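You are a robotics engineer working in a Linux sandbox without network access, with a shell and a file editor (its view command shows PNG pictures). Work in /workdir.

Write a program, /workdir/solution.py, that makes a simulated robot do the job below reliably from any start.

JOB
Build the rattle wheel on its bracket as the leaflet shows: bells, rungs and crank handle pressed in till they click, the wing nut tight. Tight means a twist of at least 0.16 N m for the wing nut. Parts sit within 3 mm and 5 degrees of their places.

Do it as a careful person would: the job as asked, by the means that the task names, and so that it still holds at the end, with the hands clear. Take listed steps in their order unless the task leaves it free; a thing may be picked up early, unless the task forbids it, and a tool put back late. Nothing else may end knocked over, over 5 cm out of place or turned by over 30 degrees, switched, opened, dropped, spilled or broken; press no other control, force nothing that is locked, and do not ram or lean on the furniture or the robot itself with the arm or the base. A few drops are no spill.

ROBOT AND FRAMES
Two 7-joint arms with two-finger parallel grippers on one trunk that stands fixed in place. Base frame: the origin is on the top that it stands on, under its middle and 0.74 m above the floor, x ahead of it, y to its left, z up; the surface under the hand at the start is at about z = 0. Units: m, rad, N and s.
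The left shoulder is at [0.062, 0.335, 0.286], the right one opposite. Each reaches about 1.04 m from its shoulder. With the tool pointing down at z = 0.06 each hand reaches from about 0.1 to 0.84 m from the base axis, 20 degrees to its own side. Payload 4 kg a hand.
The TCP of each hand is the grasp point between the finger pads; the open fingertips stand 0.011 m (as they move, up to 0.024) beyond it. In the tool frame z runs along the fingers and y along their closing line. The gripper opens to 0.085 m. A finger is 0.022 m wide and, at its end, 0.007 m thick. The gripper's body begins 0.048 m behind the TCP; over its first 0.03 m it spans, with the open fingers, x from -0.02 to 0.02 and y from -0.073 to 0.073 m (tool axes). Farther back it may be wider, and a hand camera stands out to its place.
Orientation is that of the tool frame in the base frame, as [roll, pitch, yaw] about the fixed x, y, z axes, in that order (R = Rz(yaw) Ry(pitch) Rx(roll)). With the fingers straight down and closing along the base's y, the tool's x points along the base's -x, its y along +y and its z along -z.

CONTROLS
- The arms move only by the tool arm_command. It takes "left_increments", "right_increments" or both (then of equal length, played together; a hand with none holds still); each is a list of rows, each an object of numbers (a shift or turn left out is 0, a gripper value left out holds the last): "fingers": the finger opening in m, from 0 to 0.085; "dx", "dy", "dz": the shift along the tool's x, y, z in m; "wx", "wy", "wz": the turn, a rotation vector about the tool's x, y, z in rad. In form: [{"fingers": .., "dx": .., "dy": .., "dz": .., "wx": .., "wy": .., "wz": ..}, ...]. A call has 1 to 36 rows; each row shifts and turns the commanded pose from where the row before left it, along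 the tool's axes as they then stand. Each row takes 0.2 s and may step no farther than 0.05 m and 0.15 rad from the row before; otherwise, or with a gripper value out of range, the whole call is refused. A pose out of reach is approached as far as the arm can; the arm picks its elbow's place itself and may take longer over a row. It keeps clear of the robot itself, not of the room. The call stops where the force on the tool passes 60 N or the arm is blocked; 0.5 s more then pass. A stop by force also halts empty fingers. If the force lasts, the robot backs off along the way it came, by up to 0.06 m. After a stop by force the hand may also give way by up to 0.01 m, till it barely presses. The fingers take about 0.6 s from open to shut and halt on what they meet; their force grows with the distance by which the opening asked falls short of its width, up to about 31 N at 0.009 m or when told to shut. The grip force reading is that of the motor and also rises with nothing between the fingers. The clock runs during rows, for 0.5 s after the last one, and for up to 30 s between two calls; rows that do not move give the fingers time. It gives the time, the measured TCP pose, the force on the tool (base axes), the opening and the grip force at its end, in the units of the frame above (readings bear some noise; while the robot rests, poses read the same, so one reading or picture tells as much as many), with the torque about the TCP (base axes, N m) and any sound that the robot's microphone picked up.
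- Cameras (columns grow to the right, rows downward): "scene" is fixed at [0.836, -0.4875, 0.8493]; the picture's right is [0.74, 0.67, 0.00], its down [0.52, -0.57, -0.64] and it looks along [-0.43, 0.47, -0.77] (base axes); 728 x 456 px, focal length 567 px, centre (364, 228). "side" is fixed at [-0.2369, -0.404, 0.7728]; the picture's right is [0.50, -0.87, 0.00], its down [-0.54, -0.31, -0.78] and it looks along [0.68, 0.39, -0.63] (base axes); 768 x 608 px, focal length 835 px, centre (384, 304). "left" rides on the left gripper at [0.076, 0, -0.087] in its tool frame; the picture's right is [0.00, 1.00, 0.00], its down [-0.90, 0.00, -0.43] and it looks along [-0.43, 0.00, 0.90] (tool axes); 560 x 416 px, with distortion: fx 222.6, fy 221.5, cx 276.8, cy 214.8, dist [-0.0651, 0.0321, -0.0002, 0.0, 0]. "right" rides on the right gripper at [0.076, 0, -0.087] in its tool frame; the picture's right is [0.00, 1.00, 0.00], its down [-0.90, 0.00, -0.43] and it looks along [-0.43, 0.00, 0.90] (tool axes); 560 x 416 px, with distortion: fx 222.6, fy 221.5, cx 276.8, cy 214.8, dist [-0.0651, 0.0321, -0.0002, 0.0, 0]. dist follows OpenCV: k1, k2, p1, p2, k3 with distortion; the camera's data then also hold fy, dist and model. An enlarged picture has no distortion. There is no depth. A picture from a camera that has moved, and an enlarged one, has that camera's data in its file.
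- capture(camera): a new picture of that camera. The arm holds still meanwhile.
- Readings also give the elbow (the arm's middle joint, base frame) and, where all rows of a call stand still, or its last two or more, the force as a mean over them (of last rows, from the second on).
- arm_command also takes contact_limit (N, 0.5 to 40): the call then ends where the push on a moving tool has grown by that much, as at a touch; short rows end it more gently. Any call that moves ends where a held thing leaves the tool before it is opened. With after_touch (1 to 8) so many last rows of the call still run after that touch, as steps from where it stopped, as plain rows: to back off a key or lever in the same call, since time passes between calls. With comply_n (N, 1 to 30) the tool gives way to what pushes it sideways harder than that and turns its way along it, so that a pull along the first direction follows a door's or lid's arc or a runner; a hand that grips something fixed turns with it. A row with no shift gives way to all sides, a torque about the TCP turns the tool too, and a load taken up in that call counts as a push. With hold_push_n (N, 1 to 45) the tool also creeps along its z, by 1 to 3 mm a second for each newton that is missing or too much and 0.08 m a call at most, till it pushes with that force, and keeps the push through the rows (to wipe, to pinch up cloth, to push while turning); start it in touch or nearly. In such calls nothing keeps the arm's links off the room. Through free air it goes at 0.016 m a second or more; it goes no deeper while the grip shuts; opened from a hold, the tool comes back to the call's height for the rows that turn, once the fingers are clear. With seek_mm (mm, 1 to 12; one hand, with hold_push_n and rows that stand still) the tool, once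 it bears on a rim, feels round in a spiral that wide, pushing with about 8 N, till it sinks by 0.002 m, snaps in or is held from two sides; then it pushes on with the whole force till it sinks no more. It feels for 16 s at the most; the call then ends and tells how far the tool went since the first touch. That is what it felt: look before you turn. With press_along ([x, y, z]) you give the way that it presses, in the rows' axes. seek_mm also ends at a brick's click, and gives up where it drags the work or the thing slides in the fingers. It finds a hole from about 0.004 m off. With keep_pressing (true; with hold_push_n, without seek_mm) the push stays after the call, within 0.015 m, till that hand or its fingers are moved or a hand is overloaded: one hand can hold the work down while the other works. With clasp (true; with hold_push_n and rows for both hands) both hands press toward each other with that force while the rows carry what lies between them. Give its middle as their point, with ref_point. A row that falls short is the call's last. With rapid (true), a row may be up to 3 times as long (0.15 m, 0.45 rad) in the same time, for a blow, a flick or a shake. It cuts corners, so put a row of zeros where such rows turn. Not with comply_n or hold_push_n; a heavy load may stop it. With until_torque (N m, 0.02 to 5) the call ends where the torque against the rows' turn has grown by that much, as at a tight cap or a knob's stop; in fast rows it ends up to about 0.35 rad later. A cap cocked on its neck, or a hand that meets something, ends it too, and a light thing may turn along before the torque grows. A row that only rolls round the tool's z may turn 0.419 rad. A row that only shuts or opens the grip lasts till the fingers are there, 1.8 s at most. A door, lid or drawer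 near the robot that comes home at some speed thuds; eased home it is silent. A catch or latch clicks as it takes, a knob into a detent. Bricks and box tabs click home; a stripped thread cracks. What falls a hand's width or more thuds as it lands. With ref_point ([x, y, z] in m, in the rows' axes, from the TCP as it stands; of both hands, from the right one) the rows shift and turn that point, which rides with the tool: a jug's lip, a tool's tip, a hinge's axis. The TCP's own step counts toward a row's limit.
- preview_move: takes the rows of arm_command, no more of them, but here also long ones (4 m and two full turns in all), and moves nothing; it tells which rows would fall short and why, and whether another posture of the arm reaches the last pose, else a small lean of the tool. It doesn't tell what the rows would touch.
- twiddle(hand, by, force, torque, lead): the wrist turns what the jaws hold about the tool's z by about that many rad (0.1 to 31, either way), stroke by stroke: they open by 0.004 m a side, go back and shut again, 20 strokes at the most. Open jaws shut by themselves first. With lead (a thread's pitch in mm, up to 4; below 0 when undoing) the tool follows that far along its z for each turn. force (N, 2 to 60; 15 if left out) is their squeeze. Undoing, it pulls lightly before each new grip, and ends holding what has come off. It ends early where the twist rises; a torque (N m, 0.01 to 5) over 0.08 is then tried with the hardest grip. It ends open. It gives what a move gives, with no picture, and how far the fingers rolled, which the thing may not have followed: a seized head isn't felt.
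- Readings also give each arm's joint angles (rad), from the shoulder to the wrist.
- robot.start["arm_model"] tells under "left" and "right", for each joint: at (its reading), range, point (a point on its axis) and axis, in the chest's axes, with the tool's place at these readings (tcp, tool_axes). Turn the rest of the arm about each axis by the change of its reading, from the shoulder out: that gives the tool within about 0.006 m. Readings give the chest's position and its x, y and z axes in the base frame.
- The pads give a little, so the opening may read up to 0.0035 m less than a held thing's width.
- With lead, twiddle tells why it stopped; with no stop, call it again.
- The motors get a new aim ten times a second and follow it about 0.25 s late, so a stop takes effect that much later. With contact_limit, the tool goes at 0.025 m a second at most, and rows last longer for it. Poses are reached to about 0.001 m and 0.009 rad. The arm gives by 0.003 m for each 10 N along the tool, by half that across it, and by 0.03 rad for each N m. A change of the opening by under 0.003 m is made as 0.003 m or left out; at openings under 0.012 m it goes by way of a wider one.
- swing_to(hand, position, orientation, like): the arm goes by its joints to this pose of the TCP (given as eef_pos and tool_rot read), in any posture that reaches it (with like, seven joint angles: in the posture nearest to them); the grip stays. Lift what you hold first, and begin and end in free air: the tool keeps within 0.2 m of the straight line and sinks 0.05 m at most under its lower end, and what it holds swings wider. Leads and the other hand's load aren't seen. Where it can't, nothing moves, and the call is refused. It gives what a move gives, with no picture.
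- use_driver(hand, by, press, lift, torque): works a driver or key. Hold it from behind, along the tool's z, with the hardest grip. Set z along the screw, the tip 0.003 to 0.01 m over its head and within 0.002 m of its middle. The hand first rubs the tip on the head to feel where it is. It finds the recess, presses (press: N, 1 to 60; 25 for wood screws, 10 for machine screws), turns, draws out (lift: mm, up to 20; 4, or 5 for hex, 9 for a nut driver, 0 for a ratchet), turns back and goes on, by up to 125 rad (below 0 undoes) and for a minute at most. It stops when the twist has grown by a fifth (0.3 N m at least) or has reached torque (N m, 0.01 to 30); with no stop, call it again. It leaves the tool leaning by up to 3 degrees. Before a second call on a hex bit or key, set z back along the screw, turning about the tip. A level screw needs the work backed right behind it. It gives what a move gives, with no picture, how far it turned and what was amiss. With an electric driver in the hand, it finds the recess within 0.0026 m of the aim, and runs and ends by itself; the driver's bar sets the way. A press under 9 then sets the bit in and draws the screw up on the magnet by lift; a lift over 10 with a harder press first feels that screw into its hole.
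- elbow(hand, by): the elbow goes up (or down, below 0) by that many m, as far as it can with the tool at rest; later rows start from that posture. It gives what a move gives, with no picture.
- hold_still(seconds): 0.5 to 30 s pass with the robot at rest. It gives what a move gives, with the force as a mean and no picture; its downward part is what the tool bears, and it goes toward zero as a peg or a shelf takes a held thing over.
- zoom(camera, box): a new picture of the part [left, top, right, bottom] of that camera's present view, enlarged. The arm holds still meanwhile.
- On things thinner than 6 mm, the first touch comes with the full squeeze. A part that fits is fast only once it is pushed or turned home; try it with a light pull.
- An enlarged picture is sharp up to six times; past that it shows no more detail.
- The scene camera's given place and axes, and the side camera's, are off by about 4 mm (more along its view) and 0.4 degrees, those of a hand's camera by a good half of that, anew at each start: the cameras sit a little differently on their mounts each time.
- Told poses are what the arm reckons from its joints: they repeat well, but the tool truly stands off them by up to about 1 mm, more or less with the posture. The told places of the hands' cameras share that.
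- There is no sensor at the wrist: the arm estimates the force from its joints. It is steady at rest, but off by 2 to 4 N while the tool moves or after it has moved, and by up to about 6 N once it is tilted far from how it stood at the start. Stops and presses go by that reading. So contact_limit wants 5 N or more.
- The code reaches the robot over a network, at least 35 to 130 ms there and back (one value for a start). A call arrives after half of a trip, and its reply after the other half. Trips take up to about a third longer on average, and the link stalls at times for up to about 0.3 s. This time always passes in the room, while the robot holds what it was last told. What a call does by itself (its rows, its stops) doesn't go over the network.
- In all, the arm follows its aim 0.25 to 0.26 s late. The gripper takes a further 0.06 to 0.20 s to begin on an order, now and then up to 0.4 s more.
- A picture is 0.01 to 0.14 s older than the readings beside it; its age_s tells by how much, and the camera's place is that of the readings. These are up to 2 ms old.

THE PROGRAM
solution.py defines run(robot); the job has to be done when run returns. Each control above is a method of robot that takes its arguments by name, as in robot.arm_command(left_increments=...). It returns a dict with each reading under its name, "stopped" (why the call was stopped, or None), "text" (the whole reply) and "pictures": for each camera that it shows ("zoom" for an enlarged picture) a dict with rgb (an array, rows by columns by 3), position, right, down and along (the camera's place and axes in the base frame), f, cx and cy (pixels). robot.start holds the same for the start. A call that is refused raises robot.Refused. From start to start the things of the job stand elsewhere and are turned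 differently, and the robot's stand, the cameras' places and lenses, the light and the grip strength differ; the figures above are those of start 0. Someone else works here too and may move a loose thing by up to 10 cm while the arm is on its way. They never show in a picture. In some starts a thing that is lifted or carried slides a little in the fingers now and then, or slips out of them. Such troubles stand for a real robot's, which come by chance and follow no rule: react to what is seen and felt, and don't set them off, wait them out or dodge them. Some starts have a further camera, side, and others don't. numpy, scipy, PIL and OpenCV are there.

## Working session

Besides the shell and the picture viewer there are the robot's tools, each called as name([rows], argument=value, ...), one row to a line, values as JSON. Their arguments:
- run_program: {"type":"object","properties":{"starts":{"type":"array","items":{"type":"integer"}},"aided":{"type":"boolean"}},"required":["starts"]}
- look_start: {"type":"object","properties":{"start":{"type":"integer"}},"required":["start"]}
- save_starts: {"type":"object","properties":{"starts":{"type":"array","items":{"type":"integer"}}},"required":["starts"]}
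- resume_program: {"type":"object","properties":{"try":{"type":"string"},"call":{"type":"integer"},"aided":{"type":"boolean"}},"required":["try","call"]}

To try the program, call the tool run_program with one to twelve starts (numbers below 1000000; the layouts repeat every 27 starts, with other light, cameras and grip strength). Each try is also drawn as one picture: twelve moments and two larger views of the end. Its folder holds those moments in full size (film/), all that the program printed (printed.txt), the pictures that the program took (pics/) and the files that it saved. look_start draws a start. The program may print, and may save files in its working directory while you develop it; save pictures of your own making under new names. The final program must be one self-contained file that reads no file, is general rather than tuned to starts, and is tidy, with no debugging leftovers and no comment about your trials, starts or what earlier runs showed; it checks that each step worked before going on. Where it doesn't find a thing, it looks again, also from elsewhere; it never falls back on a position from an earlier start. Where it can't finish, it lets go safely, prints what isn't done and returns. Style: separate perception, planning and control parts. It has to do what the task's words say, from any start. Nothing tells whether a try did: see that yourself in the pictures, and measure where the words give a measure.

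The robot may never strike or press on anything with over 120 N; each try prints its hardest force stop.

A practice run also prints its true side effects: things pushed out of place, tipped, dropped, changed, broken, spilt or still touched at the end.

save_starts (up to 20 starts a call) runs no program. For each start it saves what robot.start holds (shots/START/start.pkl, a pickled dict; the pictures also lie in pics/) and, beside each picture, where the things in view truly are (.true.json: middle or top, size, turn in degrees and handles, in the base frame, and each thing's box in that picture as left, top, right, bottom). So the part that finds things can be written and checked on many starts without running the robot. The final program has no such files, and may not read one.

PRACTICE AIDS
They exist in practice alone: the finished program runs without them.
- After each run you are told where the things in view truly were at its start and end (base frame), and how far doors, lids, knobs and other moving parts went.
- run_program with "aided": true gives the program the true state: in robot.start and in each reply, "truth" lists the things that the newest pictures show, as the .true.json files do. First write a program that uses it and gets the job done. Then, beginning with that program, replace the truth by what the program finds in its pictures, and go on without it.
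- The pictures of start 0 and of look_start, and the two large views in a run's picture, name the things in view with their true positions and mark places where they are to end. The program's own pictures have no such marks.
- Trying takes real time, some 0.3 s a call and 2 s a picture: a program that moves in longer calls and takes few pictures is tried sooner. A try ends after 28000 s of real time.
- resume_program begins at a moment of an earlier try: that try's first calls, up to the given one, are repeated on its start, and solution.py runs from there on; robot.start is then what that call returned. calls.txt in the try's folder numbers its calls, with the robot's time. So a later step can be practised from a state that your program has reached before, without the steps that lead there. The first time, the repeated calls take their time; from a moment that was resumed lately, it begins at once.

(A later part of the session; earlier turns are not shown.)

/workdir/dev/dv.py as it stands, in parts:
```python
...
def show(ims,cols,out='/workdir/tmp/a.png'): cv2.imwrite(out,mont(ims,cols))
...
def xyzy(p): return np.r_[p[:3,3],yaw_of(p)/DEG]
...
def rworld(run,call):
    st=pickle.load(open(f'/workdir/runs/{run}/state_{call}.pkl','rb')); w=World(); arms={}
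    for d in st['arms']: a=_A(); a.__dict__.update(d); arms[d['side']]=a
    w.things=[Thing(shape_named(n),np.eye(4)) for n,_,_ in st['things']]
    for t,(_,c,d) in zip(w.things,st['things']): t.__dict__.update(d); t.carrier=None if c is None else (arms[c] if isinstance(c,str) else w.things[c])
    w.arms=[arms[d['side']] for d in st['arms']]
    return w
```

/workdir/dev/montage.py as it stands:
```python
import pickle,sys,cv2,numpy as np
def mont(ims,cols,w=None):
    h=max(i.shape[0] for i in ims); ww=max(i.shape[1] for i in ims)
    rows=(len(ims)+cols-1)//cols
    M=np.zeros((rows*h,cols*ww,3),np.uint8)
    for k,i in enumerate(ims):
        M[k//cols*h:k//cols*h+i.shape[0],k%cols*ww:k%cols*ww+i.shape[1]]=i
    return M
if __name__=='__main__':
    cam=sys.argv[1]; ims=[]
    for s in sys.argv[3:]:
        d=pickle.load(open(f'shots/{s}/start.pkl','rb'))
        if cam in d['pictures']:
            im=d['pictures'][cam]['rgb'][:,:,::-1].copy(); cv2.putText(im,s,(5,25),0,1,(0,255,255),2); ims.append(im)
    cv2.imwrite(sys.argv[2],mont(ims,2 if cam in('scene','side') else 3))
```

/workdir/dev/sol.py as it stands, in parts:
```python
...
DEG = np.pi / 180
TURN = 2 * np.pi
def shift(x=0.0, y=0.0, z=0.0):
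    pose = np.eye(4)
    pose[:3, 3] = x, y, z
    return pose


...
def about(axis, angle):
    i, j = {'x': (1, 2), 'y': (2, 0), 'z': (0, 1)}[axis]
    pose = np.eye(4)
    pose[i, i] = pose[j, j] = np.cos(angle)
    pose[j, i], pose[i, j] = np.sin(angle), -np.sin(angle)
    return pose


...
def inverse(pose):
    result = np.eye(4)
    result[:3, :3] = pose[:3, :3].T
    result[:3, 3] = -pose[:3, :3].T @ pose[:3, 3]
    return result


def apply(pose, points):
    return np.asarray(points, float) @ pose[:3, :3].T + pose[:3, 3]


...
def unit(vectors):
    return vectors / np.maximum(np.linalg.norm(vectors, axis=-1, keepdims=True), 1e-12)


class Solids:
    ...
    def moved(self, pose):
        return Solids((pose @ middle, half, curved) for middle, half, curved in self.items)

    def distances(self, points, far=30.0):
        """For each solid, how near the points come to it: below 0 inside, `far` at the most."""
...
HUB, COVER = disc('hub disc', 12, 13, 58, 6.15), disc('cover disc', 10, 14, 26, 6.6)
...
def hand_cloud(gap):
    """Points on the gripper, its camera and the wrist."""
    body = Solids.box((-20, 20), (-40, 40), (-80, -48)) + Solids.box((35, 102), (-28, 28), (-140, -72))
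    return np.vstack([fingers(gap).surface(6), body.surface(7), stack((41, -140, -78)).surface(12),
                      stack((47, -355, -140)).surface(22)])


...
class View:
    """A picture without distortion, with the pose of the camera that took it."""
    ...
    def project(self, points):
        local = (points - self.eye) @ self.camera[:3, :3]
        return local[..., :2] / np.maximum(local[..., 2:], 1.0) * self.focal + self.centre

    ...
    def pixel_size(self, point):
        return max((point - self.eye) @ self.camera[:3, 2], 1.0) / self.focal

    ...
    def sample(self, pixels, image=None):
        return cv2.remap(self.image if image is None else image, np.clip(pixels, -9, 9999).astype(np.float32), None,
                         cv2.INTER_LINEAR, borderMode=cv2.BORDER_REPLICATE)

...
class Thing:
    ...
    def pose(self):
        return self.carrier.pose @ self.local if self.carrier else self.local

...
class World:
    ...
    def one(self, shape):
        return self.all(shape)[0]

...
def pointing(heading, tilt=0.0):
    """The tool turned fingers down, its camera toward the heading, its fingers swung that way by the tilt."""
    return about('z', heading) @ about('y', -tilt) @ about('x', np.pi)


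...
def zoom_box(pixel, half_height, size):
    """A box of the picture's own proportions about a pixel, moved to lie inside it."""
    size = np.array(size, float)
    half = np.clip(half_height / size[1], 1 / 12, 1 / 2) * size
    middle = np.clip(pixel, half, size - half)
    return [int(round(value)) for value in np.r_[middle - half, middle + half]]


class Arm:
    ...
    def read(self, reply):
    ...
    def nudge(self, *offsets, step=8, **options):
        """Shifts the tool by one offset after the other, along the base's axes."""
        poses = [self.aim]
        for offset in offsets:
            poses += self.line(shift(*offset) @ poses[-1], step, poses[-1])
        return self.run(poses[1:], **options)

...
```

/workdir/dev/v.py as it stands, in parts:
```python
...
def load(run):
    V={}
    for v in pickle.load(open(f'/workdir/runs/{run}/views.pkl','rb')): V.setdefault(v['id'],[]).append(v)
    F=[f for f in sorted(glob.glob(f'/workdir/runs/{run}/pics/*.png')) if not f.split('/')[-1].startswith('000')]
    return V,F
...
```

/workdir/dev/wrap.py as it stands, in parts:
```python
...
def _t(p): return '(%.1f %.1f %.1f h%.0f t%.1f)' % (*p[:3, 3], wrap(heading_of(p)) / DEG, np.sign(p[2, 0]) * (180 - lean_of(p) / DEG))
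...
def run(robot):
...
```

```bash
cd /workdir; cat dev/build.sh dev/wrap.py dev/e2.py dev/e1.py dev/lg dev/v.py dev/dv.py; ls runs; ls runs/021_start7 | head -30
```

```text
#!/bin/bash
# build.sh [experiment file]: concatenates the parts; dev/sol.py is the plain program for offline use
cd /workdir; cat src/*.py > dev/sol.py
if [ -n "$1" ]; then cat dev/sol.py "$@" > solution.py; else cp dev/sol.py solution.py; fi


# ---------------- dev wrapper (not part of the final program) ----------------
import sys, os, pickle, time, traceback, copyreg, json
np.set_printoptions(precision=2, suppress=True, linewidth=200)
_G = globals()
def _x(p): return '(%.1f %.1f %.1f y%.1f l%.1f)' % (*p[:3, 3], yaw_of(p) / DEG, lean_of(p) / DEG)
def _t(p): return '(%.1f %.1f %.1f h%.0f t%.1f)' % (*p[:3, 3], wrap(heading_of(p)) / DEG, np.sign(p[2, 0]) * (180 - lean_of(p) / DEG))
class _Proxy:
    def __init__(s, robot, n0=0):
        s._r, s.start, s.Refused, s.n, s.last, s.truth = robot, robot.start, robot.Refused, n0, robot.start, None
        s.pic = 0
    def __getattr__(s, name):
        f = getattr(s._r, name)
        def call(**kw):
            s.n += 1
            r = f(**kw); s.truth = r.get('truth', s.truth)
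            if 'pictures' in r and r['pictures']:
                s.pic += 1
                for p in r['pictures'].values(): p['_id'] = s.pic
                w = [t for t in r.get('truth') or [] if 'disc' in t['name'] and t['centre'][2] > 0.05 and t['centre'][2] < 0.105]
                if w and name == 'zoom': print('      true wheel', ' '.join('%s %.0f' % (t['name'][:3], t['yaw'] + 30) for t in w))
            if 'clock' in r:
                s.last = r
                h = kw.get('hand') or ('left' if 'left_increments' in kw else 'right')
                rows = kw.get(h + '_increments', [])
                p = shift(*np.array(r[h + '_eef_pos']) * 1e3); p[:3, :3] = Rotation.from_euler('xyz', r[h + '_tool_rot']).as_matrix()
                extra = [l[:150] for l in r['text'].split('\n') if not l.startswith(('left_', 'right_', 'right joints', 'left joints', 'chest', 'clock', 'stopped'))]
                opt = ' '.join('%s=%s' % (k[:7], v) for k, v in kw.items() if not k.endswith('increments') and k not in ('press_along', 'hand', 'position', 'orientation', 'like'))
                q = r[h + '_joint angles']
                print('  #%d %.0fs %s%s %s n%d %s F%s Tz%.2f g%.1f q3 %.2f q7 %.2f %s %s' % (s.n, r['clock'], h[0], '' if name == 'arm_command' else ' ' + name, _t(p), len(rows), opt, r[h + '_ft_force'], r[h + '_torque'][2], r[h + '_finger_gap'] * 1e3, q[2], q[6], (r['stopped'] or '')[:110], extra or ''))
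            return r
        return call
def _shape_by_name(n): return next(v for v in _G.values() if isinstance(v, Shape) and v.name == n and v is not FULL_HOLDER)
def _state(job):
    th = job.world.things
    def cid(t): return None if t.carrier is None else (th.index(t.carrier) if isinstance(t.carrier, Thing) else t.carrier.side)
    plain = lambda o, skip: {k: v for k, v in o.__dict__.items() if k not in skip and isinstance(v, (np.ndarray, int, float, str, bool, tuple, type(None)))and not isinstance(v, (Fix, Transfer))}
    return dict(things=[(t.shape.name, cid(t), plain(t, ())) for t in th], left=len(job.steps), n=job.robot.n, job=plain(job, ()),
                arms=[(dict(a.__dict__, robot=None, held=None)) for a in job.arms])
def _restore(job, st):
    job.world.things = [Thing(_shape_by_name(n), np.eye(4)) for n, _, _ in st['things']]
    by = {a.side: a for a in job.arms}; job.arms = [by[a['side']] for a in st['arms']]
    for a, d in zip(job.arms, st['arms']): a.__dict__.update(dict(d, robot=job.robot))
    for t, (_, c, d) in zip(job.world.things, st['things']):
        t.__dict__.update(d); t.carrier = None if c is None else (by[c] if isinstance(c, str) else job.world.things[c])
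    job.__dict__.update(st['job']); job.steps = job.steps[len(job.steps) - st['left']:]
_VIEWS = []
_view_init = View.__init__
def _vi(self, picture, camera=None, screens=Solids()):
    _view_init(self, picture, camera, screens); self.id = picture.get('_id', 0); self.fits = []
    _VIEWS.append(dict(id=self.id, camera=self.camera, screens=screens.items, f=picture['f'], cx=picture['cx'], cy=picture['cy'], fits=self.fits))
View.__init__ = _vi
_depth = [0]
def _trace(name):
    f = _G[name]
    def g(*a, **k):
        _depth[0] += 1; t = time.time()
        try: r = f(*a, **k)
        finally: _depth[0] -= 1
        if _depth[0] == 0:
            dt = ' %.1fs' % (time.time() - t) if time.time() - t > .5 else ''
            if isinstance(r, Fix):
                vs = a[0] if isinstance(a[0], list) else [a[0]]
                d = untwist(inverse(a[2]) @ r.pose)
                print('    %s %s pic%s %s sup %.2f n%d d%s%s' % (name, a[1].name, [v.id for v in vs], _x(r.pose), r.support, r.count, np.round(d * [1, 1, 1, 1 / DEG, 1 / DEG, 1 / DEG], 1), dt))
                scr = k.get('screens', next((x for x in a if isinstance(x, Solids)), Solids()))
                for v in vs: v.fits.append(dict(name=a[1].name, guess=a[2], pose=r.pose, support=r.support, screens=scr.items, pts=v.project(v.visible_edges(a[1], r.pose, scr, 6)[0])))
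            elif isinstance(r, Transfer): print('    plan cost %.2f %s pick %s place %s%s' % (r.cost, r.arm.side, _t(a[2].pose @ r.grasp), _t(r.goal @ r.grasp), dt))
            elif name == 'find_on_table': print('    find', a[1].name, [('%.2f' % s, _x(p)) for s, p in r[:1]], ['%.2f' % s for s, p in r[1:4]], dt)
            elif name == 'calibrate_mount': print('    mount', r[0][:3, 3] - CAMERA_MOUNT[:3, 3], untwist(inverse(CAMERA_MOUNT) @ r[0])[3:] * 1e3, _x(r[1]), r[2:])
            elif r is None or dt: print('    %s -> %s%s' % (name, 'None' if r is None else 'ok', dt))
        return r
    _G[name] = g
for _n in ('fit', 'locate', 'find_on_table', 'turn_to_pegs', 'calibrate_mount', 'plan_transfer', 'plan_stance', 'plan_stroke') + tuple(_G.get('_MORE', ())): _trace(_n)
def _truth(job, name, near):
    T = [t for t in job.robot.truth or [] if name in t['name']]
    for t in sorted(T, key=lambda t: np.linalg.norm(np.array(t['centre']) * 1e3 - near[:3, 3]))[:1]:
        print('      truth', t['name'], np.round(np.array(t['centre']) * 1e3), 'yaw', t['yaw'], 'tilt', t['tilt'])
class _Steps(list):
    def pop(s, i):
        r = list.pop(s, i); job = s.job
        print('== done', r[0], 'call', job.robot.n, 'left', len(s), 't', job.robot.last['clock'], 'real %.0f' % (time.time() - _T0))
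        pickle.dump(_state(job), open('state_%d.pkl' % job.robot.n, 'wb'))
        return r
_T0 = time.time()
_lih = Job.look_in_hand
def _lih2(self):
    r = _lih(self); part = self.arm.held; print('      in hand, expected', _x(part.pose)); _truth(self, part.shape.name, part.pose); return r
Job.look_in_hand = _lih2
_real_run = run
_job_init = Job.__init__
_JOB = []
def _ji(self, robot):
    _job_init(self, robot); _JOB.append(self); self.steps = _Steps(self.steps); self.steps.job = self
Job.__init__ = _ji
def run(robot):
    out = sys.stdout; sys.stdout = open('out.txt', 'w', buffering=1)
    try:
        if 'RESUME' in _G:
            st = pickle.load(open('/workdir/runs/%s/state_%d.pkl' % RESUME, 'rb'))
            rb = _Proxy(robot, st['n']); s0 = pickle.load(open('/workdir/shots/0/start.pkl', 'rb')); real = rb.start; rb.start = dict(s0, **{k: v for k, v in real.items() if k != 'pictures'})
            job = Job(rb); _restore(job, st); job.steps = _Steps(job.steps); job.steps.job = job
            if 'AT' in _G:
                rb.n = AT
                for a in job.arms: a.read(real); a.aim = a.pose; a.aim_is_sure = False
            for t in job.world.things:
                if isinstance(t.carrier, Arm): t.carrier.held = t
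            (_G.get('experiment') or Job.work)(job)
        elif 'experiment' in _G: experiment(Job(_Proxy(robot)))
        else: _real_run(_Proxy(robot))
    except Exception: traceback.print_exc(file=sys.stdout)
    pickle.dump(_VIEWS, open('views.pkl', 'wb'))
    if _JOB: pickle.dump(_state(_JOB[0]), open('state_%d.pkl' % _JOB[0].robot.n, 'wb'))
    sys.stdout = out
    L = open('out.txt').read().split('\n')
    print('\n'.join(l[:160] for l in L if not l.startswith(('  ', '== done')))[-300:]); print([l for l in L if l.startswith('== done')][-1:])

def experiment(job):
    if not job.world.things: job.survey()
    while job.steps:
        try: job.steps[0][1]()
        except Slipped as e:
            arm=job.arm; part=arm.held; at=part.pose; arm.held=None; part.put(at)
            print('SLIP',e,_x(at),'sounds',arm.sounds)
            job.overlook(); _truth(job,part.shape.name,at)
            print('      all',[(t['centre'],t['yaw'],t['tilt']) for t in job.robot.truth if part.shape.name in t['name']])
            job.world.things.remove(part)
            if part.shape in (HUB,COVER,NUT): return
        job.steps.pop(0)

RESUME=('021_start9',64); AT=51
def experiment(job):
    arm=job.arm; part=arm.held
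    def yaw():
        arm.look(apply(job.axle,(0,0,125)),135); t=[t for t in job.robot.truth if 'hub' in t['name']][0]; return t['yaw'],t['tilt']
    def seek():
        arm.run([arm.aim]*2,hold_push_n=10,seek_mm=2); return job.height_on_axle()<118
    def star(amp):
        level=arm.pose[2,3]; arm.nudge((0,0,-4.5))
        for k in range(8):
            d=on_circle(amp,k*67.5*DEG+(k%2)*22.5*DEG)[:3,3]
            arm.nudge(d,-2*d,d,step=amp*0.6)
            if arm.pose[2,3]<level-2.2: return k+1
        return 0
    yaw0=yaw_of(part.pose)
    for name,f in (('s1',lambda:job.scrub(1.0)),('star3',lambda:star(3)),('star4',lambda:star(4)),('seek',seek)):
        for a in (0,130,250,40):
            arm.nudge((0,0,135-job.height_on_axle()),step=6); job.align(on_circle(1.0,a*DEG)@job.on_axle(135,yaw0))
            y0=yaw(); n=job.robot.n; t=job.robot.last['clock']
            if not job.lower(112): print('R',name,a,'free'); continue
            h=job.height_on_axle(); r=f()
            print('R',name,a,'h %.1f'%h,r,'calls',job.robot.n-n,'t %.0f'%(job.robot.last['clock']-t),y0,yaw(),'h %.1f'%job.height_on_axle())
#!/bin/bash
# lg run from to : log lines between two call numbers
awk -v a=$2 -v b=${3:-9999} '/^  #/{n=substr($1,2)+0} n>=a && n<=b' /workdir/runs/$1/out.txt | sed -e 's/stopped in row \([0-9]*\) ([a-z]* hand): the force on the tool changed.*now l/TOUCH\1/' -e 's/ q3 [-0-9.]*//' | grep -v '^  File\|^    [a-z_.]*(.*)$\|^ *[~^]*$\|^Traceback' | cut -c1-${W:-190}
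"v.py run cols scale id... : pictures of a run with the fits drawn"
import sys,pickle,glob,cv2,numpy as np
sys.path.insert(0,'/workdir/dev')
from montage import mont
def load(run):
    V={}
    for v in pickle.load(open(f'/workdir/runs/{run}/views.pkl','rb')): V.setdefault(v['id'],[]).append(v)
    F=[f for f in sorted(glob.glob(f'/workdir/runs/{run}/pics/*.png')) if not f.split('/')[-1].startswith('000')]
    return V,F
if __name__=='__main__':
    run=sys.argv[1]; V,F=load(run); ims=[]; sc=float(sys.argv[3])
    for a in sys.argv[4:]:
        i=int(a.rstrip('n')); im=cv2.imread(F[i-1]); im=cv2.resize(im,None,fx=sc,fy=sc,interpolation=cv2.INTER_AREA)
        if not a.endswith('n'):
            for k,f in enumerate(sum([v['fits'] for v in V.get(i,[])],[])[-3:]):
                for u in f['pts']: cv2.circle(im,tuple(np.round(((u+.5)*sc-.5)*16).astype(int).tolist()),14,[(0,255,0),(255,255,0),(255,0,255)][k%3],-1,cv2.LINE_AA,4)
        cv2.putText(im,str(i),(3,14),0,0.5,(0,255,255),1); ims.append(im)
    cv2.imwrite('/workdir/tmp/a.png',mont(ims,int(sys.argv[2])))
"dev helpers"
import sys,pickle,json,glob,time,numpy as np,cv2
sys.path.insert(0,'/workdir/dev')
from sol import *
from montage import mont
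np.set_printoptions(precision=2,suppress=True,linewidth=170)
def draw(view,items,sc=1.0,txt='',screens=Solids()):
    im=cv2.resize(np.clip(view.image,0,255).astype(np.uint8)[:,:,::-1].copy(),None,fx=sc,fy=sc,interpolation=cv2.INTER_CUBIC)
    for k,(sh,pose) in enumerate(items):
        P,_=view.visible_edges(sh,pose,screens,6/sc)
        for u in view.project(P): cv2.circle(im,tuple(np.round(((u+.5)*sc-.5)*16).astype(int).tolist()),12,[(0,255,0),(255,255,0),(255,0,255),(255,80,0)][k%4],-1,cv2.LINE_AA,4)
    cv2.putText(im,txt,(3,14),0,0.5,(0,255,255),1); return im
def show(ims,cols,out='/workdir/tmp/a.png'): cv2.imwrite(out,mont(ims,cols))
def start(s): return pickle.load(open(f'/workdir/shots/{s}/start.pkl','rb'))
def truth(s): return sum([json.load(open(f))['things'] for f in glob.glob(f'/workdir/shots/{s}/pics/*.true.json')],[])
def oldview(l,cal=(0.3,2.5,2.5)):
    T=np.eye(4); T[:3,:3]=l['R']; T[:3,3]=l['p']*1e3
    v=View(l['pic'],T@shift(*cal)@CAMERA_MOUNT,fingers(l['gap']*1e3).moved(T)); v.tool=T; return v
def xyzy(p): return np.r_[p[:3,3],yaw_of(p)/DEG]
import sol as _sol, v as _v
_cache={}
def rview(run,i):
    if run not in _cache: _cache[run]=_v.load(run)
    V,F=_cache[run]; d=V[i][0]; s=Solids(d['screens'])
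    w=View(dict(rgb=cv2.imread(F[i-1])[:,:,::-1],f=d['f'],cx=d['cx'],cy=d['cy']),d['camera'],s); w.fits=d['fits']; return w
def shape_named(n): return next(v for v in vars(_sol).values() if isinstance(v,Shape) and v.name==n and v is not FULL_HOLDER)
class _A: pass
def rworld(run,call):
    st=pickle.load(open(f'/workdir/runs/{run}/state_{call}.pkl','rb')); w=World(); arms={}
    for d in st['arms']: a=_A(); a.__dict__.update(d); arms[d['side']]=a
    w.things=[Thing(shape_named(n),np.eye(4)) for n,_,_ in st['things']]
    for t,(_,c,d) in zip(w.things,st['things']): t.__dict__.update(d); t.carrier=None if c is None else (arms[c] if isinstance(c,str) else w.things[c])
    w.arms=[arms[d['side']] for d in st['arms']]
    return w
001_start0
003_start0
004_start0
005_start0
006_start0
007_start0
008_start0
009_start0
010_start0
011_start2
011_start4
012_start4
013_start4
014_start0
014_start1
014_start2
014_start3
014_start4
014_start5
015_start4
016_start4
017_start4
018_start4
019_start4
020_start4
021_start10
021_start11
021_start3
021_start5
021_start6
021_start7
021_start8
021_start9
022_start3
023_start9
calls.txt
film
film.png
out.txt
pics
printed.txt
solution.py
state_106.pkl
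state_136.pkl
state_157.pkl
state_180.pkl
state_199.pkl
state_220.pkl
state_253.pkl
state_274.pkl
state_34.pkl
state_56.pkl
state_77.pkl
views.pkl
```

View /workdir/start0/pics/000_side.png

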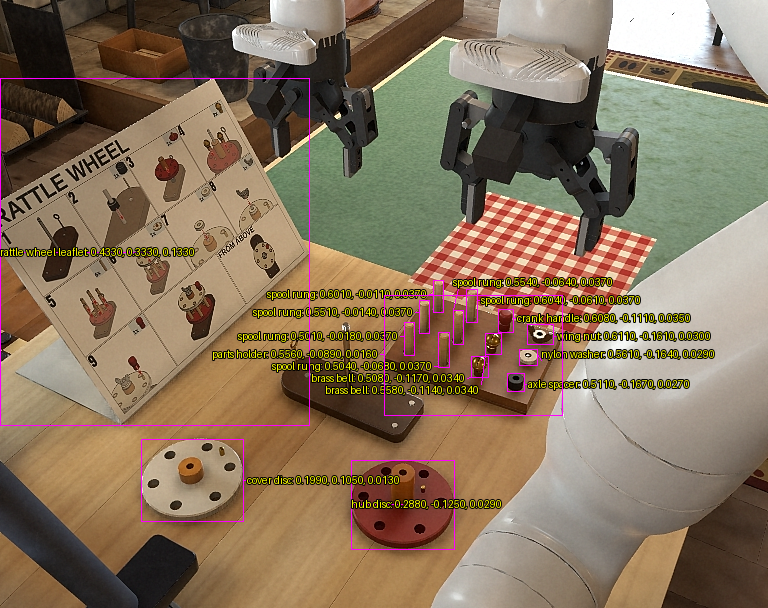

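```bash
cd /workdir; W=170 dev/lg 021_start7 253 | head -60; tail -5 runs/021_start7/out.txt | cut -c1-200
```

```text
  #253 345s l (737.8 0.0 126.3 h4 t20.1) n3  F[-1.5, -1.8, -2.2] Tz0.00 g0.0 q7 -0.65  
== done rung 6 pressed in call 253 left 6 t 344.7 real 502
    plan cost 4.82 left pick (816.2 -106.2 37.7 h-64 t40.0) place (699.0 -2.7 125.4 h-86 t40.0)
    plan cost 3.62 left pick (810.4 -112.7 37.7 h-19 t40.0) place (688.5 -14.9 125.4 h4 t40.0)
  #254 349s l (699.4 -12.7 115.4 h-60 t9.9) n19  F[1.1, -0.8, -1.3] Tz0.10 g38.0 q7 0.52  
  #255 351s l (699.8 -13.7 100.3 h-60 t9.9) n3  F[-1.8, -1.4, -1.2] Tz0.04 g38.0 q7 0.52  
  #256 352s l (699.8 -13.6 100.7 h-60 t10.1) n1  F[-1.6, -1.5, -2.4] Tz-0.01 g26.0 q7 0.53  
  #257 354s l (699.0 -14.9 100.6 h-15 t10.1) n8  F[1.2, 0.6, -2.6] Tz-0.03 g26.0 q7 -0.28  
  #258 355s l (698.9 -14.9 100.5 h-15 t10.1) n1  F[0.7, 0.0, -2.6] Tz-0.02 g38.0 q7 -0.28  
  #259 356s l (698.8 -14.5 125.7 h-15 t10.1) n3  F[-1.2, -1.6, -4.6] Tz0.01 g38.0 q7 -0.28  
    fit hub disc pic[83] (699.4 -14.8 30.0 y-146.7 l0.0) sup 0.92 n931 d[ 0.7  0.2  0.8  0.   0.  -0.9]
  #261 358s l (697.1 -12.3 168.6 h-29 t9.9) n7  F[-0.1, -0.8, -2.8] Tz-0.07 g38.0 q7 -0.03  
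    fit hub disc pic[84] (699.5 -14.7 30.1 y-146.6 l0.0) sup 0.91 n1085 d[0.5 0.2 0.9 0.  0.  0. ]
  #263 362s l (601.4 -11.5 237.4 h56 t12.1) n12  F[-1.0, -0.7, -2.4] Tz-0.07 g85.3 q7 -1.56  
    plan cost 4.04 left pick (809.7 -115.6 37.7 h-4 t40.0) place (688.7 -18.3 125.8 h18 t40.0)
  #267 366s l (780.6 -113.5 71.8 h-4 t40.0) n15  F[0.7, -1.8, -3.2] Tz0.13 g40.0 q7 -0.89  
    locate cover disc pic[88] (819.9 -116.1 -1.2 y11.1 l0.0) sup 0.95 n346 d[-1.1  0.6 -1.2  0.   0.   0.5]
    turn_to_pegs -> None
  #269 369s l (737.3 -112.3 64.5 h-4 t40.1) n11  F[-0.2, -5.1, 0.8] Tz0.22 g40.0 q7 -1.02  
    locate cover disc pic[89] (820.1 -116.2 -1.0 y11.1 l0.0) sup 0.92 n418 d[-0.9  0.5 -1.   0.   0.   0.5]
    plan cost 4.82 left pick (812.7 -107.6 36.7 h-49 t40.0) place (690.0 -21.0 125.8 h33 t40.0)
  #271 373s l (793.7 -84.3 69.2 h-49 t39.9) n15  F[-1.0, -2.3, -1.9] Tz0.25 g40.0 q7 0.15  ['heard: pop']
    locate cover disc pic[90] (820.1 -116.3 -0.4 y131.0 l0.0) sup 0.95 n367 d[-0.1  0.1  0.6  0.   0.  -0.1]
  #273 374s l (801.5 -94.4 65.9 h-49 t39.0) n3  F[-5.7, -0.2, 7.6] Tz0.41 g40.0 q7 0.16  
  #274 375s l (803.3 -97.3 66.3 h-49 t38.7) n6 contact=8 F[-0.7, 0.1, -1.2] Tz0.04 g40.0 q7 0.16 TOUCH3i 
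    elif 'experiment' in _G: experiment(Job(_Proxy(robot)))
    try: job.steps[0][1]()
    goal = self.fetch(part, goals(), False, AXLE_TOP + 12)
    raise Setback(f'the fingers met something on the way to the {part.shape.name}')
<run_path>.Setback: the fingers met something on the way to the cover disc
  File "solution.py", line 1595, in mount_cover
    goal = self.fetch(part, goals(), False, AXLE_TOP + 12)
  File "solution.py", line 1436, in fetch
    raise Setback(f'the fingers met something on the way to the {part.shape.name}')
<run_path>.Setback: the fingers met something on the way to the cover disc
```

```bash
cd /workdir; ls runs/021_start7/film; cat runs/021_start7/printed.txt | tail -5; cat > dev/t8.py <<'E'
from dv import *
w=rworld('021_start7',274)
arm=w.arms[0]
cover=w.one(COVER)
for p,h,t in (((793.7,-84.3,69.2),-49,40),((801.5,-94.4,65.9),-49,39),((803.3,-97.3,66.3),-49,38.7),((812.7,-107.6,36.7),-49,40)):
    tool=shift(*p)@pointing(h*DEG,t*DEG)
    cloud=apply(tool,hand_cloud(40))
    for th in w.things:
        if th is cover: continue
        d=th.shape.hull.moved(th.pose).distances(cloud).min()
        if d<15:
            pts=apply(inverse(tool)@th.pose,th.shape.cloud); r=np.hypot(pts[:,0],pts[:,1]); k=np.argmin(r)
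            print(p,th.shape.name,xyzy(th.pose),'d %.1f'%d,'nearest axis',pts[k],r[k])
E
cd dev; ./build.sh; python t8.py; ./build.sh dev/e2.py dev/wrap.py
```

```text
00_0s.png
01_44s.png
02_64s.png
03_81s.png
04_105s.png
05_123s.png
06_152s.png
07_182s.png
08_217s.png
09_261s.png
10_310s.png
11_375s.png
Traceback (most recent call last):
<run_path>.Setback: the fingers met something on the way to the cover disc

['== done rung 6 pressed in call 253 left 6 t 344.7 real 502']
(793.7, -84.3, 69.2) rung [ 743.47  -12.14   34.07 -146.65] d 4.9 nearest axis [-43.85  -8.63 -74.49] 44.69202517124436
(793.7, -84.3, 69.2) rung [ 723.73  -51.47   34.07 -146.65] d 11.5 nearest axis [-31.93  27.62 -64.49] 42.22248544610711
(793.7, -84.3, 69.2) bracket [698.12 -14.04  -0.43 -90.17] d 8.6 nearest axis [-29.37  70.22 -46.01] 76.1102770218408
(793.7, -84.3, 69.2) axle [699.85 -14.29  -0.79 -90.17] d 10.9 nearest axis [ -47.05   21.89 -117.82] 51.89027497354073
(801.5, -94.4, 65.9) rung [ 743.47  -12.14   34.07 -146.65] d 13.4 nearest axis [-52.97  -9.37 -84.29] 53.79037173881085
(801.5, -94.4, 65.9) rung [ 723.73  -51.47   34.07 -146.65] d 9.5 nearest axis [-40.88  26.88 -74.5 ] 48.9253790819748
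(803.3, -97.3, 66.3) rung [ 723.73  -51.47   34.07 -146.65] d 11.0 nearest axis [-44.15  26.34 -76.08] 51.40728732491934
(812.7, -107.6, 36.7) rung [ 743.47  -12.14   34.07 -146.65] d 6.1 nearest axis [ -45.98   -9.58 -118.7 ] 46.96656917753266
(812.7, -107.6, 36.7) rung [ 723.73  -51.47   34.07 -146.65] d 3.5 nearest axis [ -34.06   26.68 -108.7 ] 43.26468932144713
(812.7, -107.6, 36.7) bracket [698.12 -14.04  -0.43 -90.17] d 9.7 nearest axis [-31.5   69.27 -90.23] 76.09408311282165
(812.7, -107.6, 36.7) axle [699.85 -14.29  -0.79 -90.17] d 10.1 nearest axis [ -49.18   20.94 -162.03] 53.45000945270542
```

View /workdir/runs/021_start7/film/11_375s.png

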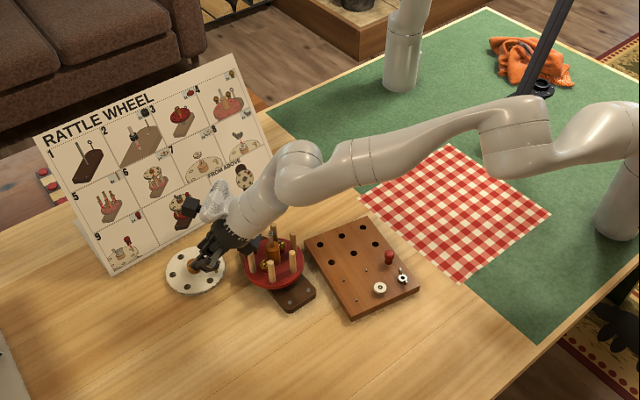

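```bash
cd /workdir; cat dev/hand.py; grep -n "^27[0-9]\|^ *27[0-9]" runs/021_start7/calls.txt | cut -c1-200; cat > dev/e1.py <<'E'

RESUME=('021_start7',274); AT=273
def experiment(job):
    arm=job.arm
    out=[]
    def shot():
        for cam in ('scene','side'):
            try: pic=job.robot.capture(camera=cam)['pictures'][cam]
            except Exception as e: print(cam,e); continue
            v=View(pic); px=v.project(apply(arm.pose,(0,0,-80)))
            z=job.robot.zoom(camera=cam,box=zoom_box(px,150/v.pixel_size(arm.pose[:3,3]),v.size))['pictures']['zoom']
            out.append((z,arm.pose,arm.gap))
    for k in range(4):
        arm.run([arm.aim]*3); F,T=arm.force,arm.torque
        print('R',_t(arm.pose),F,T,'tool',arm.pose[:3,:3].T@F,arm.pose[:3,:3].T@T)
        if k==0: shot()
        arm.nudge((0,0,-5))
    arm.nudge((0,0,80))
    arm.run([arm.aim]*3); F,T=arm.force,arm.torque
    print('R',_t(arm.pose),F,T,'tool',arm.pose[:3,:3].T@F,arm.pose[:3,:3].T@T)
    shot()
    pickle.dump(out,open('shots.pkl','wb'))
    print([ (t['name'],t['centre'],t['tilt']) for t in job.robot.truth if 'rung' in t['name'] or 'hub' in t['name']])
E
dev/build.sh dev/e1.py dev/wrap.py
```

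```text
"in-hand statistics of runs"
import sys,re,glob,numpy as np
H={'spacer':7,'hub disc':29,'bell':14,'rung':32,'cover disc':13,'washer':3,'wing nut':10,'crank handle':15}
num=r'(-?[\d.]+)'
for f in sorted(sum([glob.glob(f'/workdir/runs/{a}*/out.txt') for a in sys.argv[1:]],[])):
    L=open(f).read().split('\n'); out=[]
    for i,l in enumerate(L):
        if 'in hand, expected' in l and 'truth' in L[i+1]:
            m=re.search(r'fit (.*) pic\[(\d+)\].*sup ([\d.]+).*d\[(.*)\]',L[i-1]); e=np.array(re.search(r'\(%s %s %s'%(num,num,num),l).groups(),float)
            t=re.search(r'\[(.*)\] yaw (\S+) tilt (\d+)',L[i+1]); c=np.array(t.group(1).split(),float)
            if not m or e[2]<40: continue
            d=c-e-[0,0,H[m.group(1)]]
            out.append('%s%s[%.0f %.0f %.0f t%s]'%('**' if np.abs(d).max()>1.7 or int(t.group(3))>1 else '',m.group(1)[:3]+m.group(2),*d,t.group(3)))
    print(f.split('/')[-2],' '.join(out))
270:270 368.6 s zoom
271:271 372.6 s arm_command
272:272 372.6 s zoom
273:273 373.9 s arm_command
274:274 375.1 s arm_command
```

resume_program(try="021_start7", call=273, aided=true)

```text
start 7: the program ran to its end; ended at 386 s after 18 calls; force stops 0; side effects: none; picture: runs/024_start7/film.png
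truly, at the start (base frame, m): axle spacer middle [0.624, 0.142, 0.027], turned 79.0 degrees; hub disc middle [0.82, 0.061, 0.029], turned -22.0 degrees; cover disc middle [0.82, -0.117, 0.013], turned 101.0 degrees; nylon washer middle [0.575, 0.152, 0.029], turned 79.0 degrees; spool rung middle [0.605, 0.044, 0.037], turned 79.0 degrees; spool rung middle [0.595, -0.005, 0.037], turned 79.0 degrees; spool rung middle [0.556, 0.054, 0.037], turned 79.0 degrees; spool rung middle [0.546, 0.005, 0.037], turned 79.0 degrees; spool rung middle [0.507, 0.064, 0.037], turned 79.0 degrees; spool rung middle [0.497, 0.015, 0.037], turned 79.0 degrees; brass bell middle [0.614, 0.093, 0.034], turned 79.0 degrees; brass bell middle [0.565, 0.103, 0.034], turned 79.0 degrees; crank handle middle [0.516, 0.113, 0.035], turned 79.0 degrees; wing nut middle [0.526, 0.162, 0.03], turned -111.0 degrees; checked napkin middle [0.29, 0.08, 0.001], its own corners [[0.439, 0.23, 0.002], [0.14, 0.23, 0.0], [0.14, -0.07, 0.0], [0.44, -0.07, 0.0]], 100% lying open; parts holder middle [0.561, 0.079, 0.016], turned 169.0 degrees
truly, at the end (base frame, m): axle spacer middle [0.7, -0.015, 0.023], turned 10.0 degrees; hub disc middle [0.699, -0.015, 0.059], turned 172.0 degrees; cover disc middle [0.82, -0.117, 0.013], turned 101.0 degrees; nylon washer middle [0.575, 0.152, 0.029], turned 79.0 degrees; spool rung middle [0.656, -0.009, 0.066], turned 82.0 degrees; spool rung middle [0.672, -0.05, 0.066], turned 125.0 degrees; spool rung middle [0.683, 0.026, 0.066], turned 53.0 degrees; spool rung middle [0.743, -0.021, 0.066], turned 105.0 degrees; spool rung middle [0.726, 0.02, 0.066], turned 113.0 degrees; spool rung middle [0.716, -0.056, 0.066], turned 115.0 degrees; brass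 bell middle [0.724, -0.005, 0.056], turned -132.0 degrees; brass bell middle [0.675, -0.025, 0.056], turned 141.0 degrees; crank handle middle [0.516, 0.113, 0.035], turned 79.0 degrees; wing nut middle [0.526, 0.162, 0.03], turned -111.0 degrees; rattle wheel leaflet middle [0.75, -0.306, 0.133], turned -178.0 degrees; parts holder middle [0.561, 0.079, 0.016], turned 169.0 degrees
20.65] [ 0.87 -1.88 -0.21]
R (800.8 -93.7 116.4 h-49 t39.9) [ 1.1 -2.  -2. ] [ 0.34 -0.05  0.06] tool [0.43 0.47 2.97] [ 0.24 -0.22  0.12]
[('hub disc', [0.699, -0.015, 0.059], 0), ('spool rung', [0.656, -0.009, 0.066], 0), ('spool rung', [0.672, -0.05, 0.066], 0), ('spool rung', [0.683, 0.026, 0.0

[]
```

```bash
cd /workdir; cat runs/024_start7/out.txt | cut -c1-200; cat > dev/t8.py <<'E'
from dv import *
S=pickle.load(open('/workdir/runs/024_start7/shots.pkl','rb'))
ims=[]
for z,pose,gap in S:
    v=View(z); im=np.clip(v.image,0,255).astype(np.uint8)[:,:,::-1].copy()
    im=np.asarray(z['rgb'])[:,:,::-1].copy()
    for r,zz in ((41,-78),(41,-110),(41,-140),(47,-141),(47,-180),(47,-220)):
        a=np.linspace(0,TURN,40); P=apply(pose,np.c_[r*np.cos(a),r*np.sin(a),[zz]*40])
        for u in v.project(P): cv2.circle(im,tuple(np.round(u).astype(int).tolist()),1,(0,255,0),-1)
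    ims.append(im)
show(ims,2)
E
cd dev; python t8.py
```

```text
  #274 375s l (801.4 -95.1 65.8 h-49 t39.0) n3  F[-5.2, -1.0, 7.6] Tz0.43 g40.0 q3 -0.78 q7 0.16  
R (801.4 -95.1 65.8 h-49 t39.0) [-5.2 -1.   7.6] [1.   0.31 0.43] tool [ 2.7   4.54 -7.61] [ 0.6  -0.96 -0.06]
      true wheel hub 203
      true wheel hub 203
  #279 376s l (801.7 -95.1 65.4 h-49 t38.7) n1  F[-6.8, -1.1, 11.9] Tz0.53 g40.0 q3 -0.77 q7 0.16  
  #280 377s l (801.6 -95.4 65.3 h-49 t38.6) n3  F[-6.6, -1.5, 11.8] Tz0.54 g40.0 q3 -0.77 q7 0.16  
R (801.6 -95.4 65.3 h-49 t38.6) [-6.6 -1.5 11.8] [1.35 0.43 0.54] tool [  4.84   5.89 -11.27] [ 0.78 -1.3  -0.06]
  #281 378s l (802.1 -95.6 64.6 h-48 t38.4) n1  F[-8.4, -0.3, 16.6] Tz0.67 g40.0 q3 -0.76 q7 0.15  
  #282 379s l (802.0 -95.9 64.5 h-48 t38.3) n3  F[-8.4, -0.6, 16.5] Tz0.68 g40.0 q3 -0.76 q7 0.15  
R (802.0 -95.9 64.5 h-48 t38.3) [-8.4 -0.6 16.5] [1.53 0.6  0.68] tool [  6.22   6.57 -16.17] [ 0.86 -1.55 -0.17]
  #283 380s l (802.5 -95.7 63.8 h-48 t38.0) n1  F[-10.3, 0.3, 20.4] Tz0.72 g40.0 q3 -0.76 q7 0.15  
  #284 381s l (802.3 -96.1 63.7 h-48 t37.9) n3  F[-10.1, 0.1, 20.8] Tz0.72 g40.0 q3 -0.76 q7 0.15  
R (802.3 -96.1 63.7 h-48 t37.9) [-10.1   0.1  20.8] [1.77 0.83 0.72] tool [  7.44   7.27 -20.65] [ 0.87 -1.88 -0.21]
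  #285 382s l (802.6 -96.3 63.2 h-48 t37.7) n1  F[-12.2, 0.6, 24.5] Tz0.83 g40.0 q3 -0.75 q7 0.15  
  #286 385s l (800.8 -94.0 117.0 h-49 t39.9) n11  F[1.0, -2.0, -1.9] Tz0.06 g40.0 q3 -0.80 q7 0.18  
  #287 386s l (800.8 -93.7 116.4 h-49 t39.9) n3  F[1.1, -2.0, -2.0] Tz0.06 g40.0 q3 -0.80 q7 0.18  
R (800.8 -93.7 116.4 h-49 t39.9) [ 1.1 -2.  -2. ] [ 0.34 -0.05  0.06] tool [0.43 0.47 2.97] [ 0.24 -0.22  0.12]
      true wheel hub 202
      true wheel hub 202
[('hub disc', [0.699, -0.015, 0.059], 0), ('spool rung', [0.656, -0.009, 0.066], 0), ('spool rung', [0.672, -0.05, 0.066], 0), ('spool rung', [0.683, 0.026, 0.066], 0), ('spool rung', [0.743, -0.021, 
```

View /workdir/tmp/a.png

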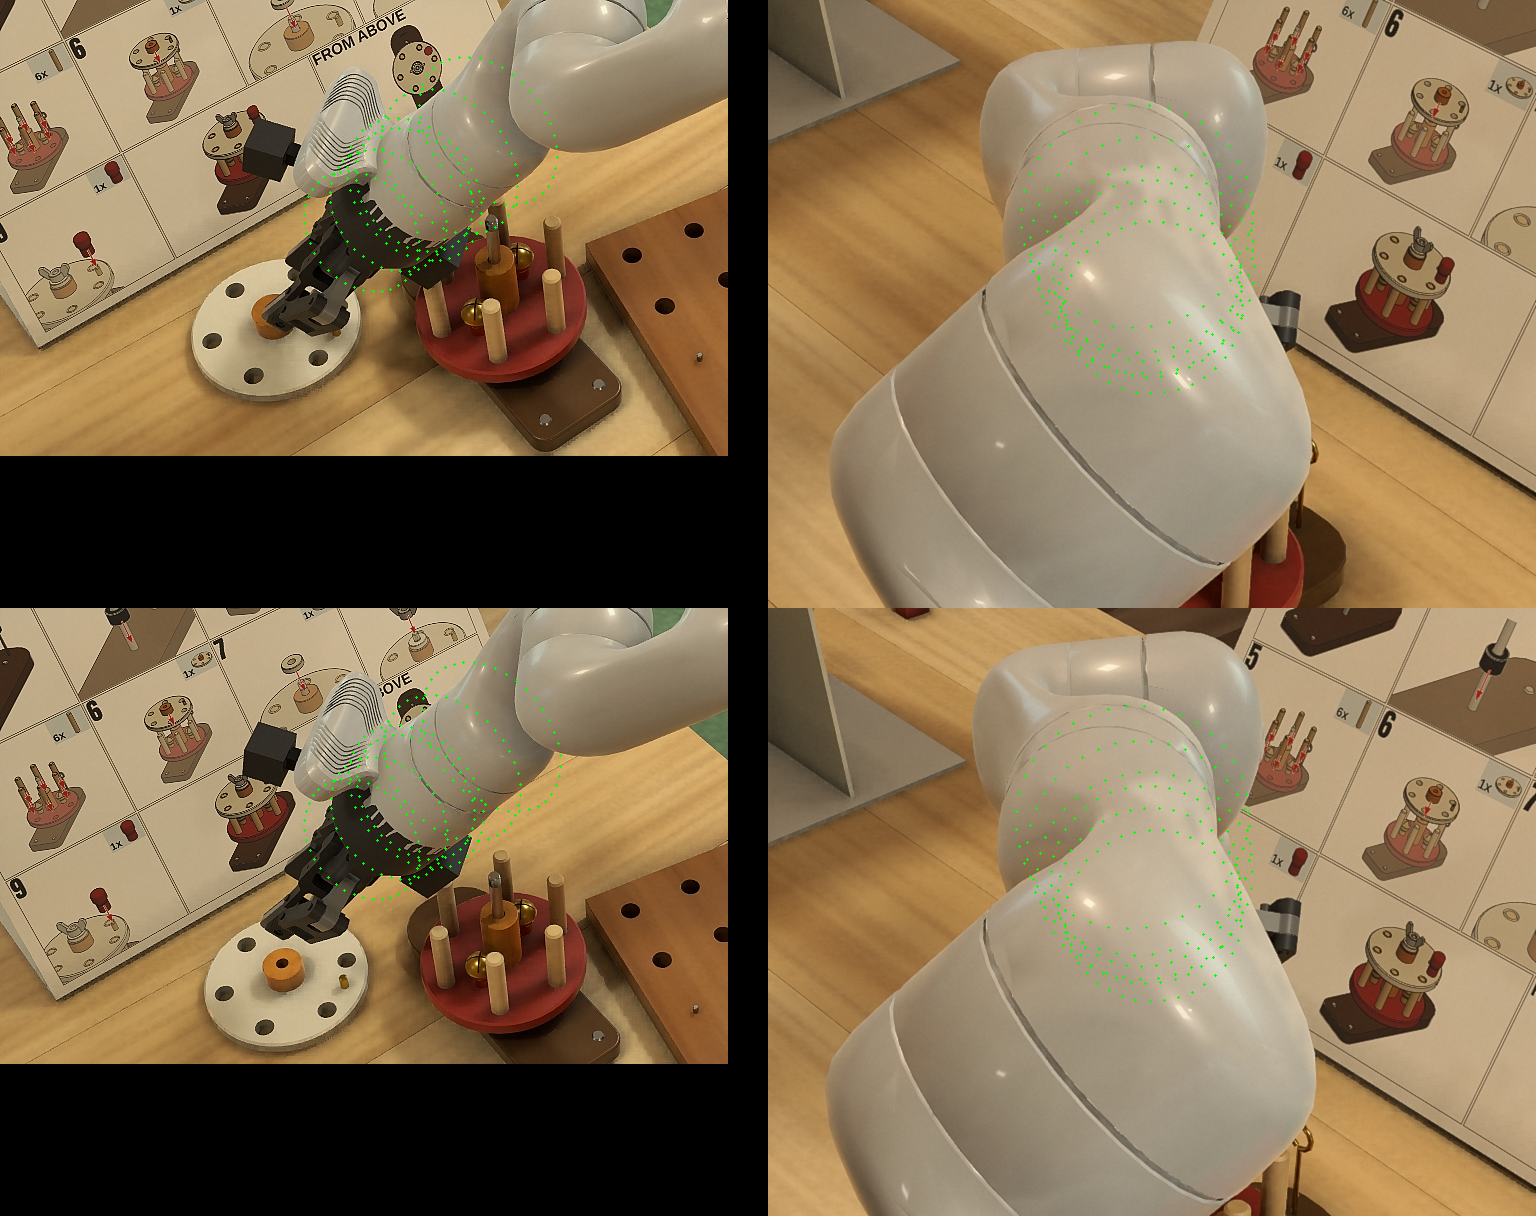

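```bash
cd /workdir; cat > dev/e1.py <<'E'

RESUME=('021_start7',274); AT=273
def experiment(job):
    arm=job.arm
    out=[]
    arm.nudge((0,0,150),step=20)
    eye=View(job.robot.capture(camera='scene')['pictures']['scene']).eye
    print('eye',eye)
    def shot():
        pic=job.robot.capture(camera='scene')['pictures']['scene']
        v=View(pic); px=v.project(apply(arm.pose,(0,0,-110)))
        z=job.robot.zoom(camera='scene',box=zoom_box(px,150/v.pixel_size(arm.pose[:3,3]),v.size))['pictures']['zoom']
        out.append((z,arm.pose,arm.gap))
    p=np.array([560,-60,330.])
    d=unit(eye-p); z=unit(np.array([0,0,-1.])+d*d[2])
    base=np.eye(4); base[:3,3]=p; base[:3,2]=z; base[:3,1]=d; base[:3,0]=np.cross(d,z)
    for k in (0,1,2,3):
        tool=base@about('z',k*np.pi/2)
        try:
            job.robot.swing_to(hand=arm.side,position=(tool[:3,3]/1000).tolist(),orientation=Rotation.from_matrix(tool[:3,:3]).as_euler('xyz').tolist())
        except Exception as e: print(k,e); continue
        arm.read(job.robot.hold_still(seconds=0.5)); shot()
    pickle.dump(out,open('shots.pkl','wb'))
E
dev/build.sh dev/e1.py dev/wrap.py
```

```text
(no output)
```

resume_program(try="021_start7", call=273)

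```text
start 7: the program ran to its end; ended at 414 s after 18 calls; force stops 0; side effects: none; picture: runs/025_start7/film.png
truly, at the start (base frame, m): axle spacer middle [0.624, 0.142, 0.027], turned 79.0 degrees; hub disc middle [0.82, 0.061, 0.029], turned -22.0 degrees; cover disc middle [0.82, -0.117, 0.013], turned 101.0 degrees; nylon washer middle [0.575, 0.152, 0.029], turned 79.0 degrees; spool rung middle [0.605, 0.044, 0.037], turned 79.0 degrees; spool rung middle [0.595, -0.005, 0.037], turned 79.0 degrees; spool rung middle [0.556, 0.054, 0.037], turned 79.0 degrees; spool rung middle [0.546, 0.005, 0.037], turned 79.0 degrees; spool rung middle [0.507, 0.064, 0.037], turned 79.0 degrees; spool rung middle [0.497, 0.015, 0.037], turned 79.0 degrees; brass bell middle [0.614, 0.093, 0.034], turned 79.0 degrees; brass bell middle [0.565, 0.103, 0.034], turned 79.0 degrees; crank handle middle [0.516, 0.113, 0.035], turned 79.0 degrees; wing nut middle [0.526, 0.162, 0.03], turned -111.0 degrees; checked napkin middle [0.29, 0.08, 0.001], its own corners [[0.439, 0.23, 0.002], [0.14, 0.23, 0.0], [0.14, -0.07, 0.0], [0.44, -0.07, 0.0]], 100% lying open; parts holder middle [0.561, 0.079, 0.016], turned 169.0 degrees
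truly, at the end (base frame, m): hub disc middle [0.7, -0.015, 0.059], turned 174.0 degrees; cover disc middle [0.82, -0.117, 0.013], turned 101.0 degrees; nylon washer middle [0.575, 0.152, 0.029], turned 79.0 degrees; spool rung middle [0.656, -0.01, 0.066], turned 84.0 degrees; spool rung middle [0.673, -0.05, 0.066], turned 126.0 degrees; spool rung middle [0.682, 0.026, 0.066], turned 54.0 degrees; spool rung middle [0.743, -0.02, 0.066], turned 103.0 degrees; spool rung middle [0.726, 0.021, 0.066], turned 114.0 degrees; spool rung middle [0.717, -0.055, 0.066], turned 116.0 degrees; brass bell middle [0.723, -0.004, 0.056], turned -131.0 degrees; brass bell middle [0.676, -0.025, 0.056], turned 142.0 degrees; crank handle middle [0.516, 0.113, 0.035], turned 79.0 degrees; wing nut middle [0.526, 0.162, 0.03], turned -111.0 degrees; parts holder middle [0.561, 0.079, 0.016], turned 169.0 degrees; rattle wheel leaflet middle [0.75, -0.306, 0.133], turned -178.0 degrees; checked napkin middle [0.29, 0.08, 0.001], its own corners [[0.439, 0.23, 0.002], [0.14, 0.23, 0.0], [0.14, -0.07, 0.0], [0.44, -0.07, 0.0]], 100% lying open
eye [1019.7  535.4  888.2]

[]
```

```bash
cd /workdir; cat > dev/t8.py <<'E'
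from dv import *
S=pickle.load(open('/workdir/runs/025_start7/shots.pkl','rb'))
ims=[]
for z,pose,gap in S:
    v=View(z); e=apply(inverse(pose),v.eye); ax=0 if abs(e[1])>abs(e[0]) else 1
    s=0.6; U=np.arange(-130,130,s); Z=np.arange(-330,30,s)
    g=np.zeros((len(Z),len(U),3)); g[...,ax]=U[None]; g[...,2]=Z[:,None]
    im=v.sample(v.project(apply(pose,g.reshape(-1,3))).reshape(len(Z),len(U),2),np.asarray(z['rgb'],np.float32))
    im=np.clip(255*(im/255)**0.6,0,255).astype(np.uint8)[:,:,::-1].copy()
    for u in range(-120,130,20):
        c=int((u+130)/s); im[::4,c]=(0,255,0); cv2.putText(im,str(u),(c-10,10),0,0.3,(0,255,255),1)
    for zz in range(-320,30,20):
        r=int((zz+330)/s); im[r,::4]=(0,255,0); cv2.putText(im,str(zz),(0,r),0,0.3,(0,255,255),1)
    cv2.putText(im,'xy'[ax]+' eye '+str(np.round(e)),(60,30),0,0.45,(0,255,255),1)
    ims.append(im[150:])
    print(ax,e)
show(ims,2)
E
cd dev; python t8.py
```

```text
0 [ -3.42 936.17  -2.09]
1 [936.59   0.2   -1.03]
0 [   3.6  -936.63    1.36]
1 [-936.95   -2.29    2.48]
```

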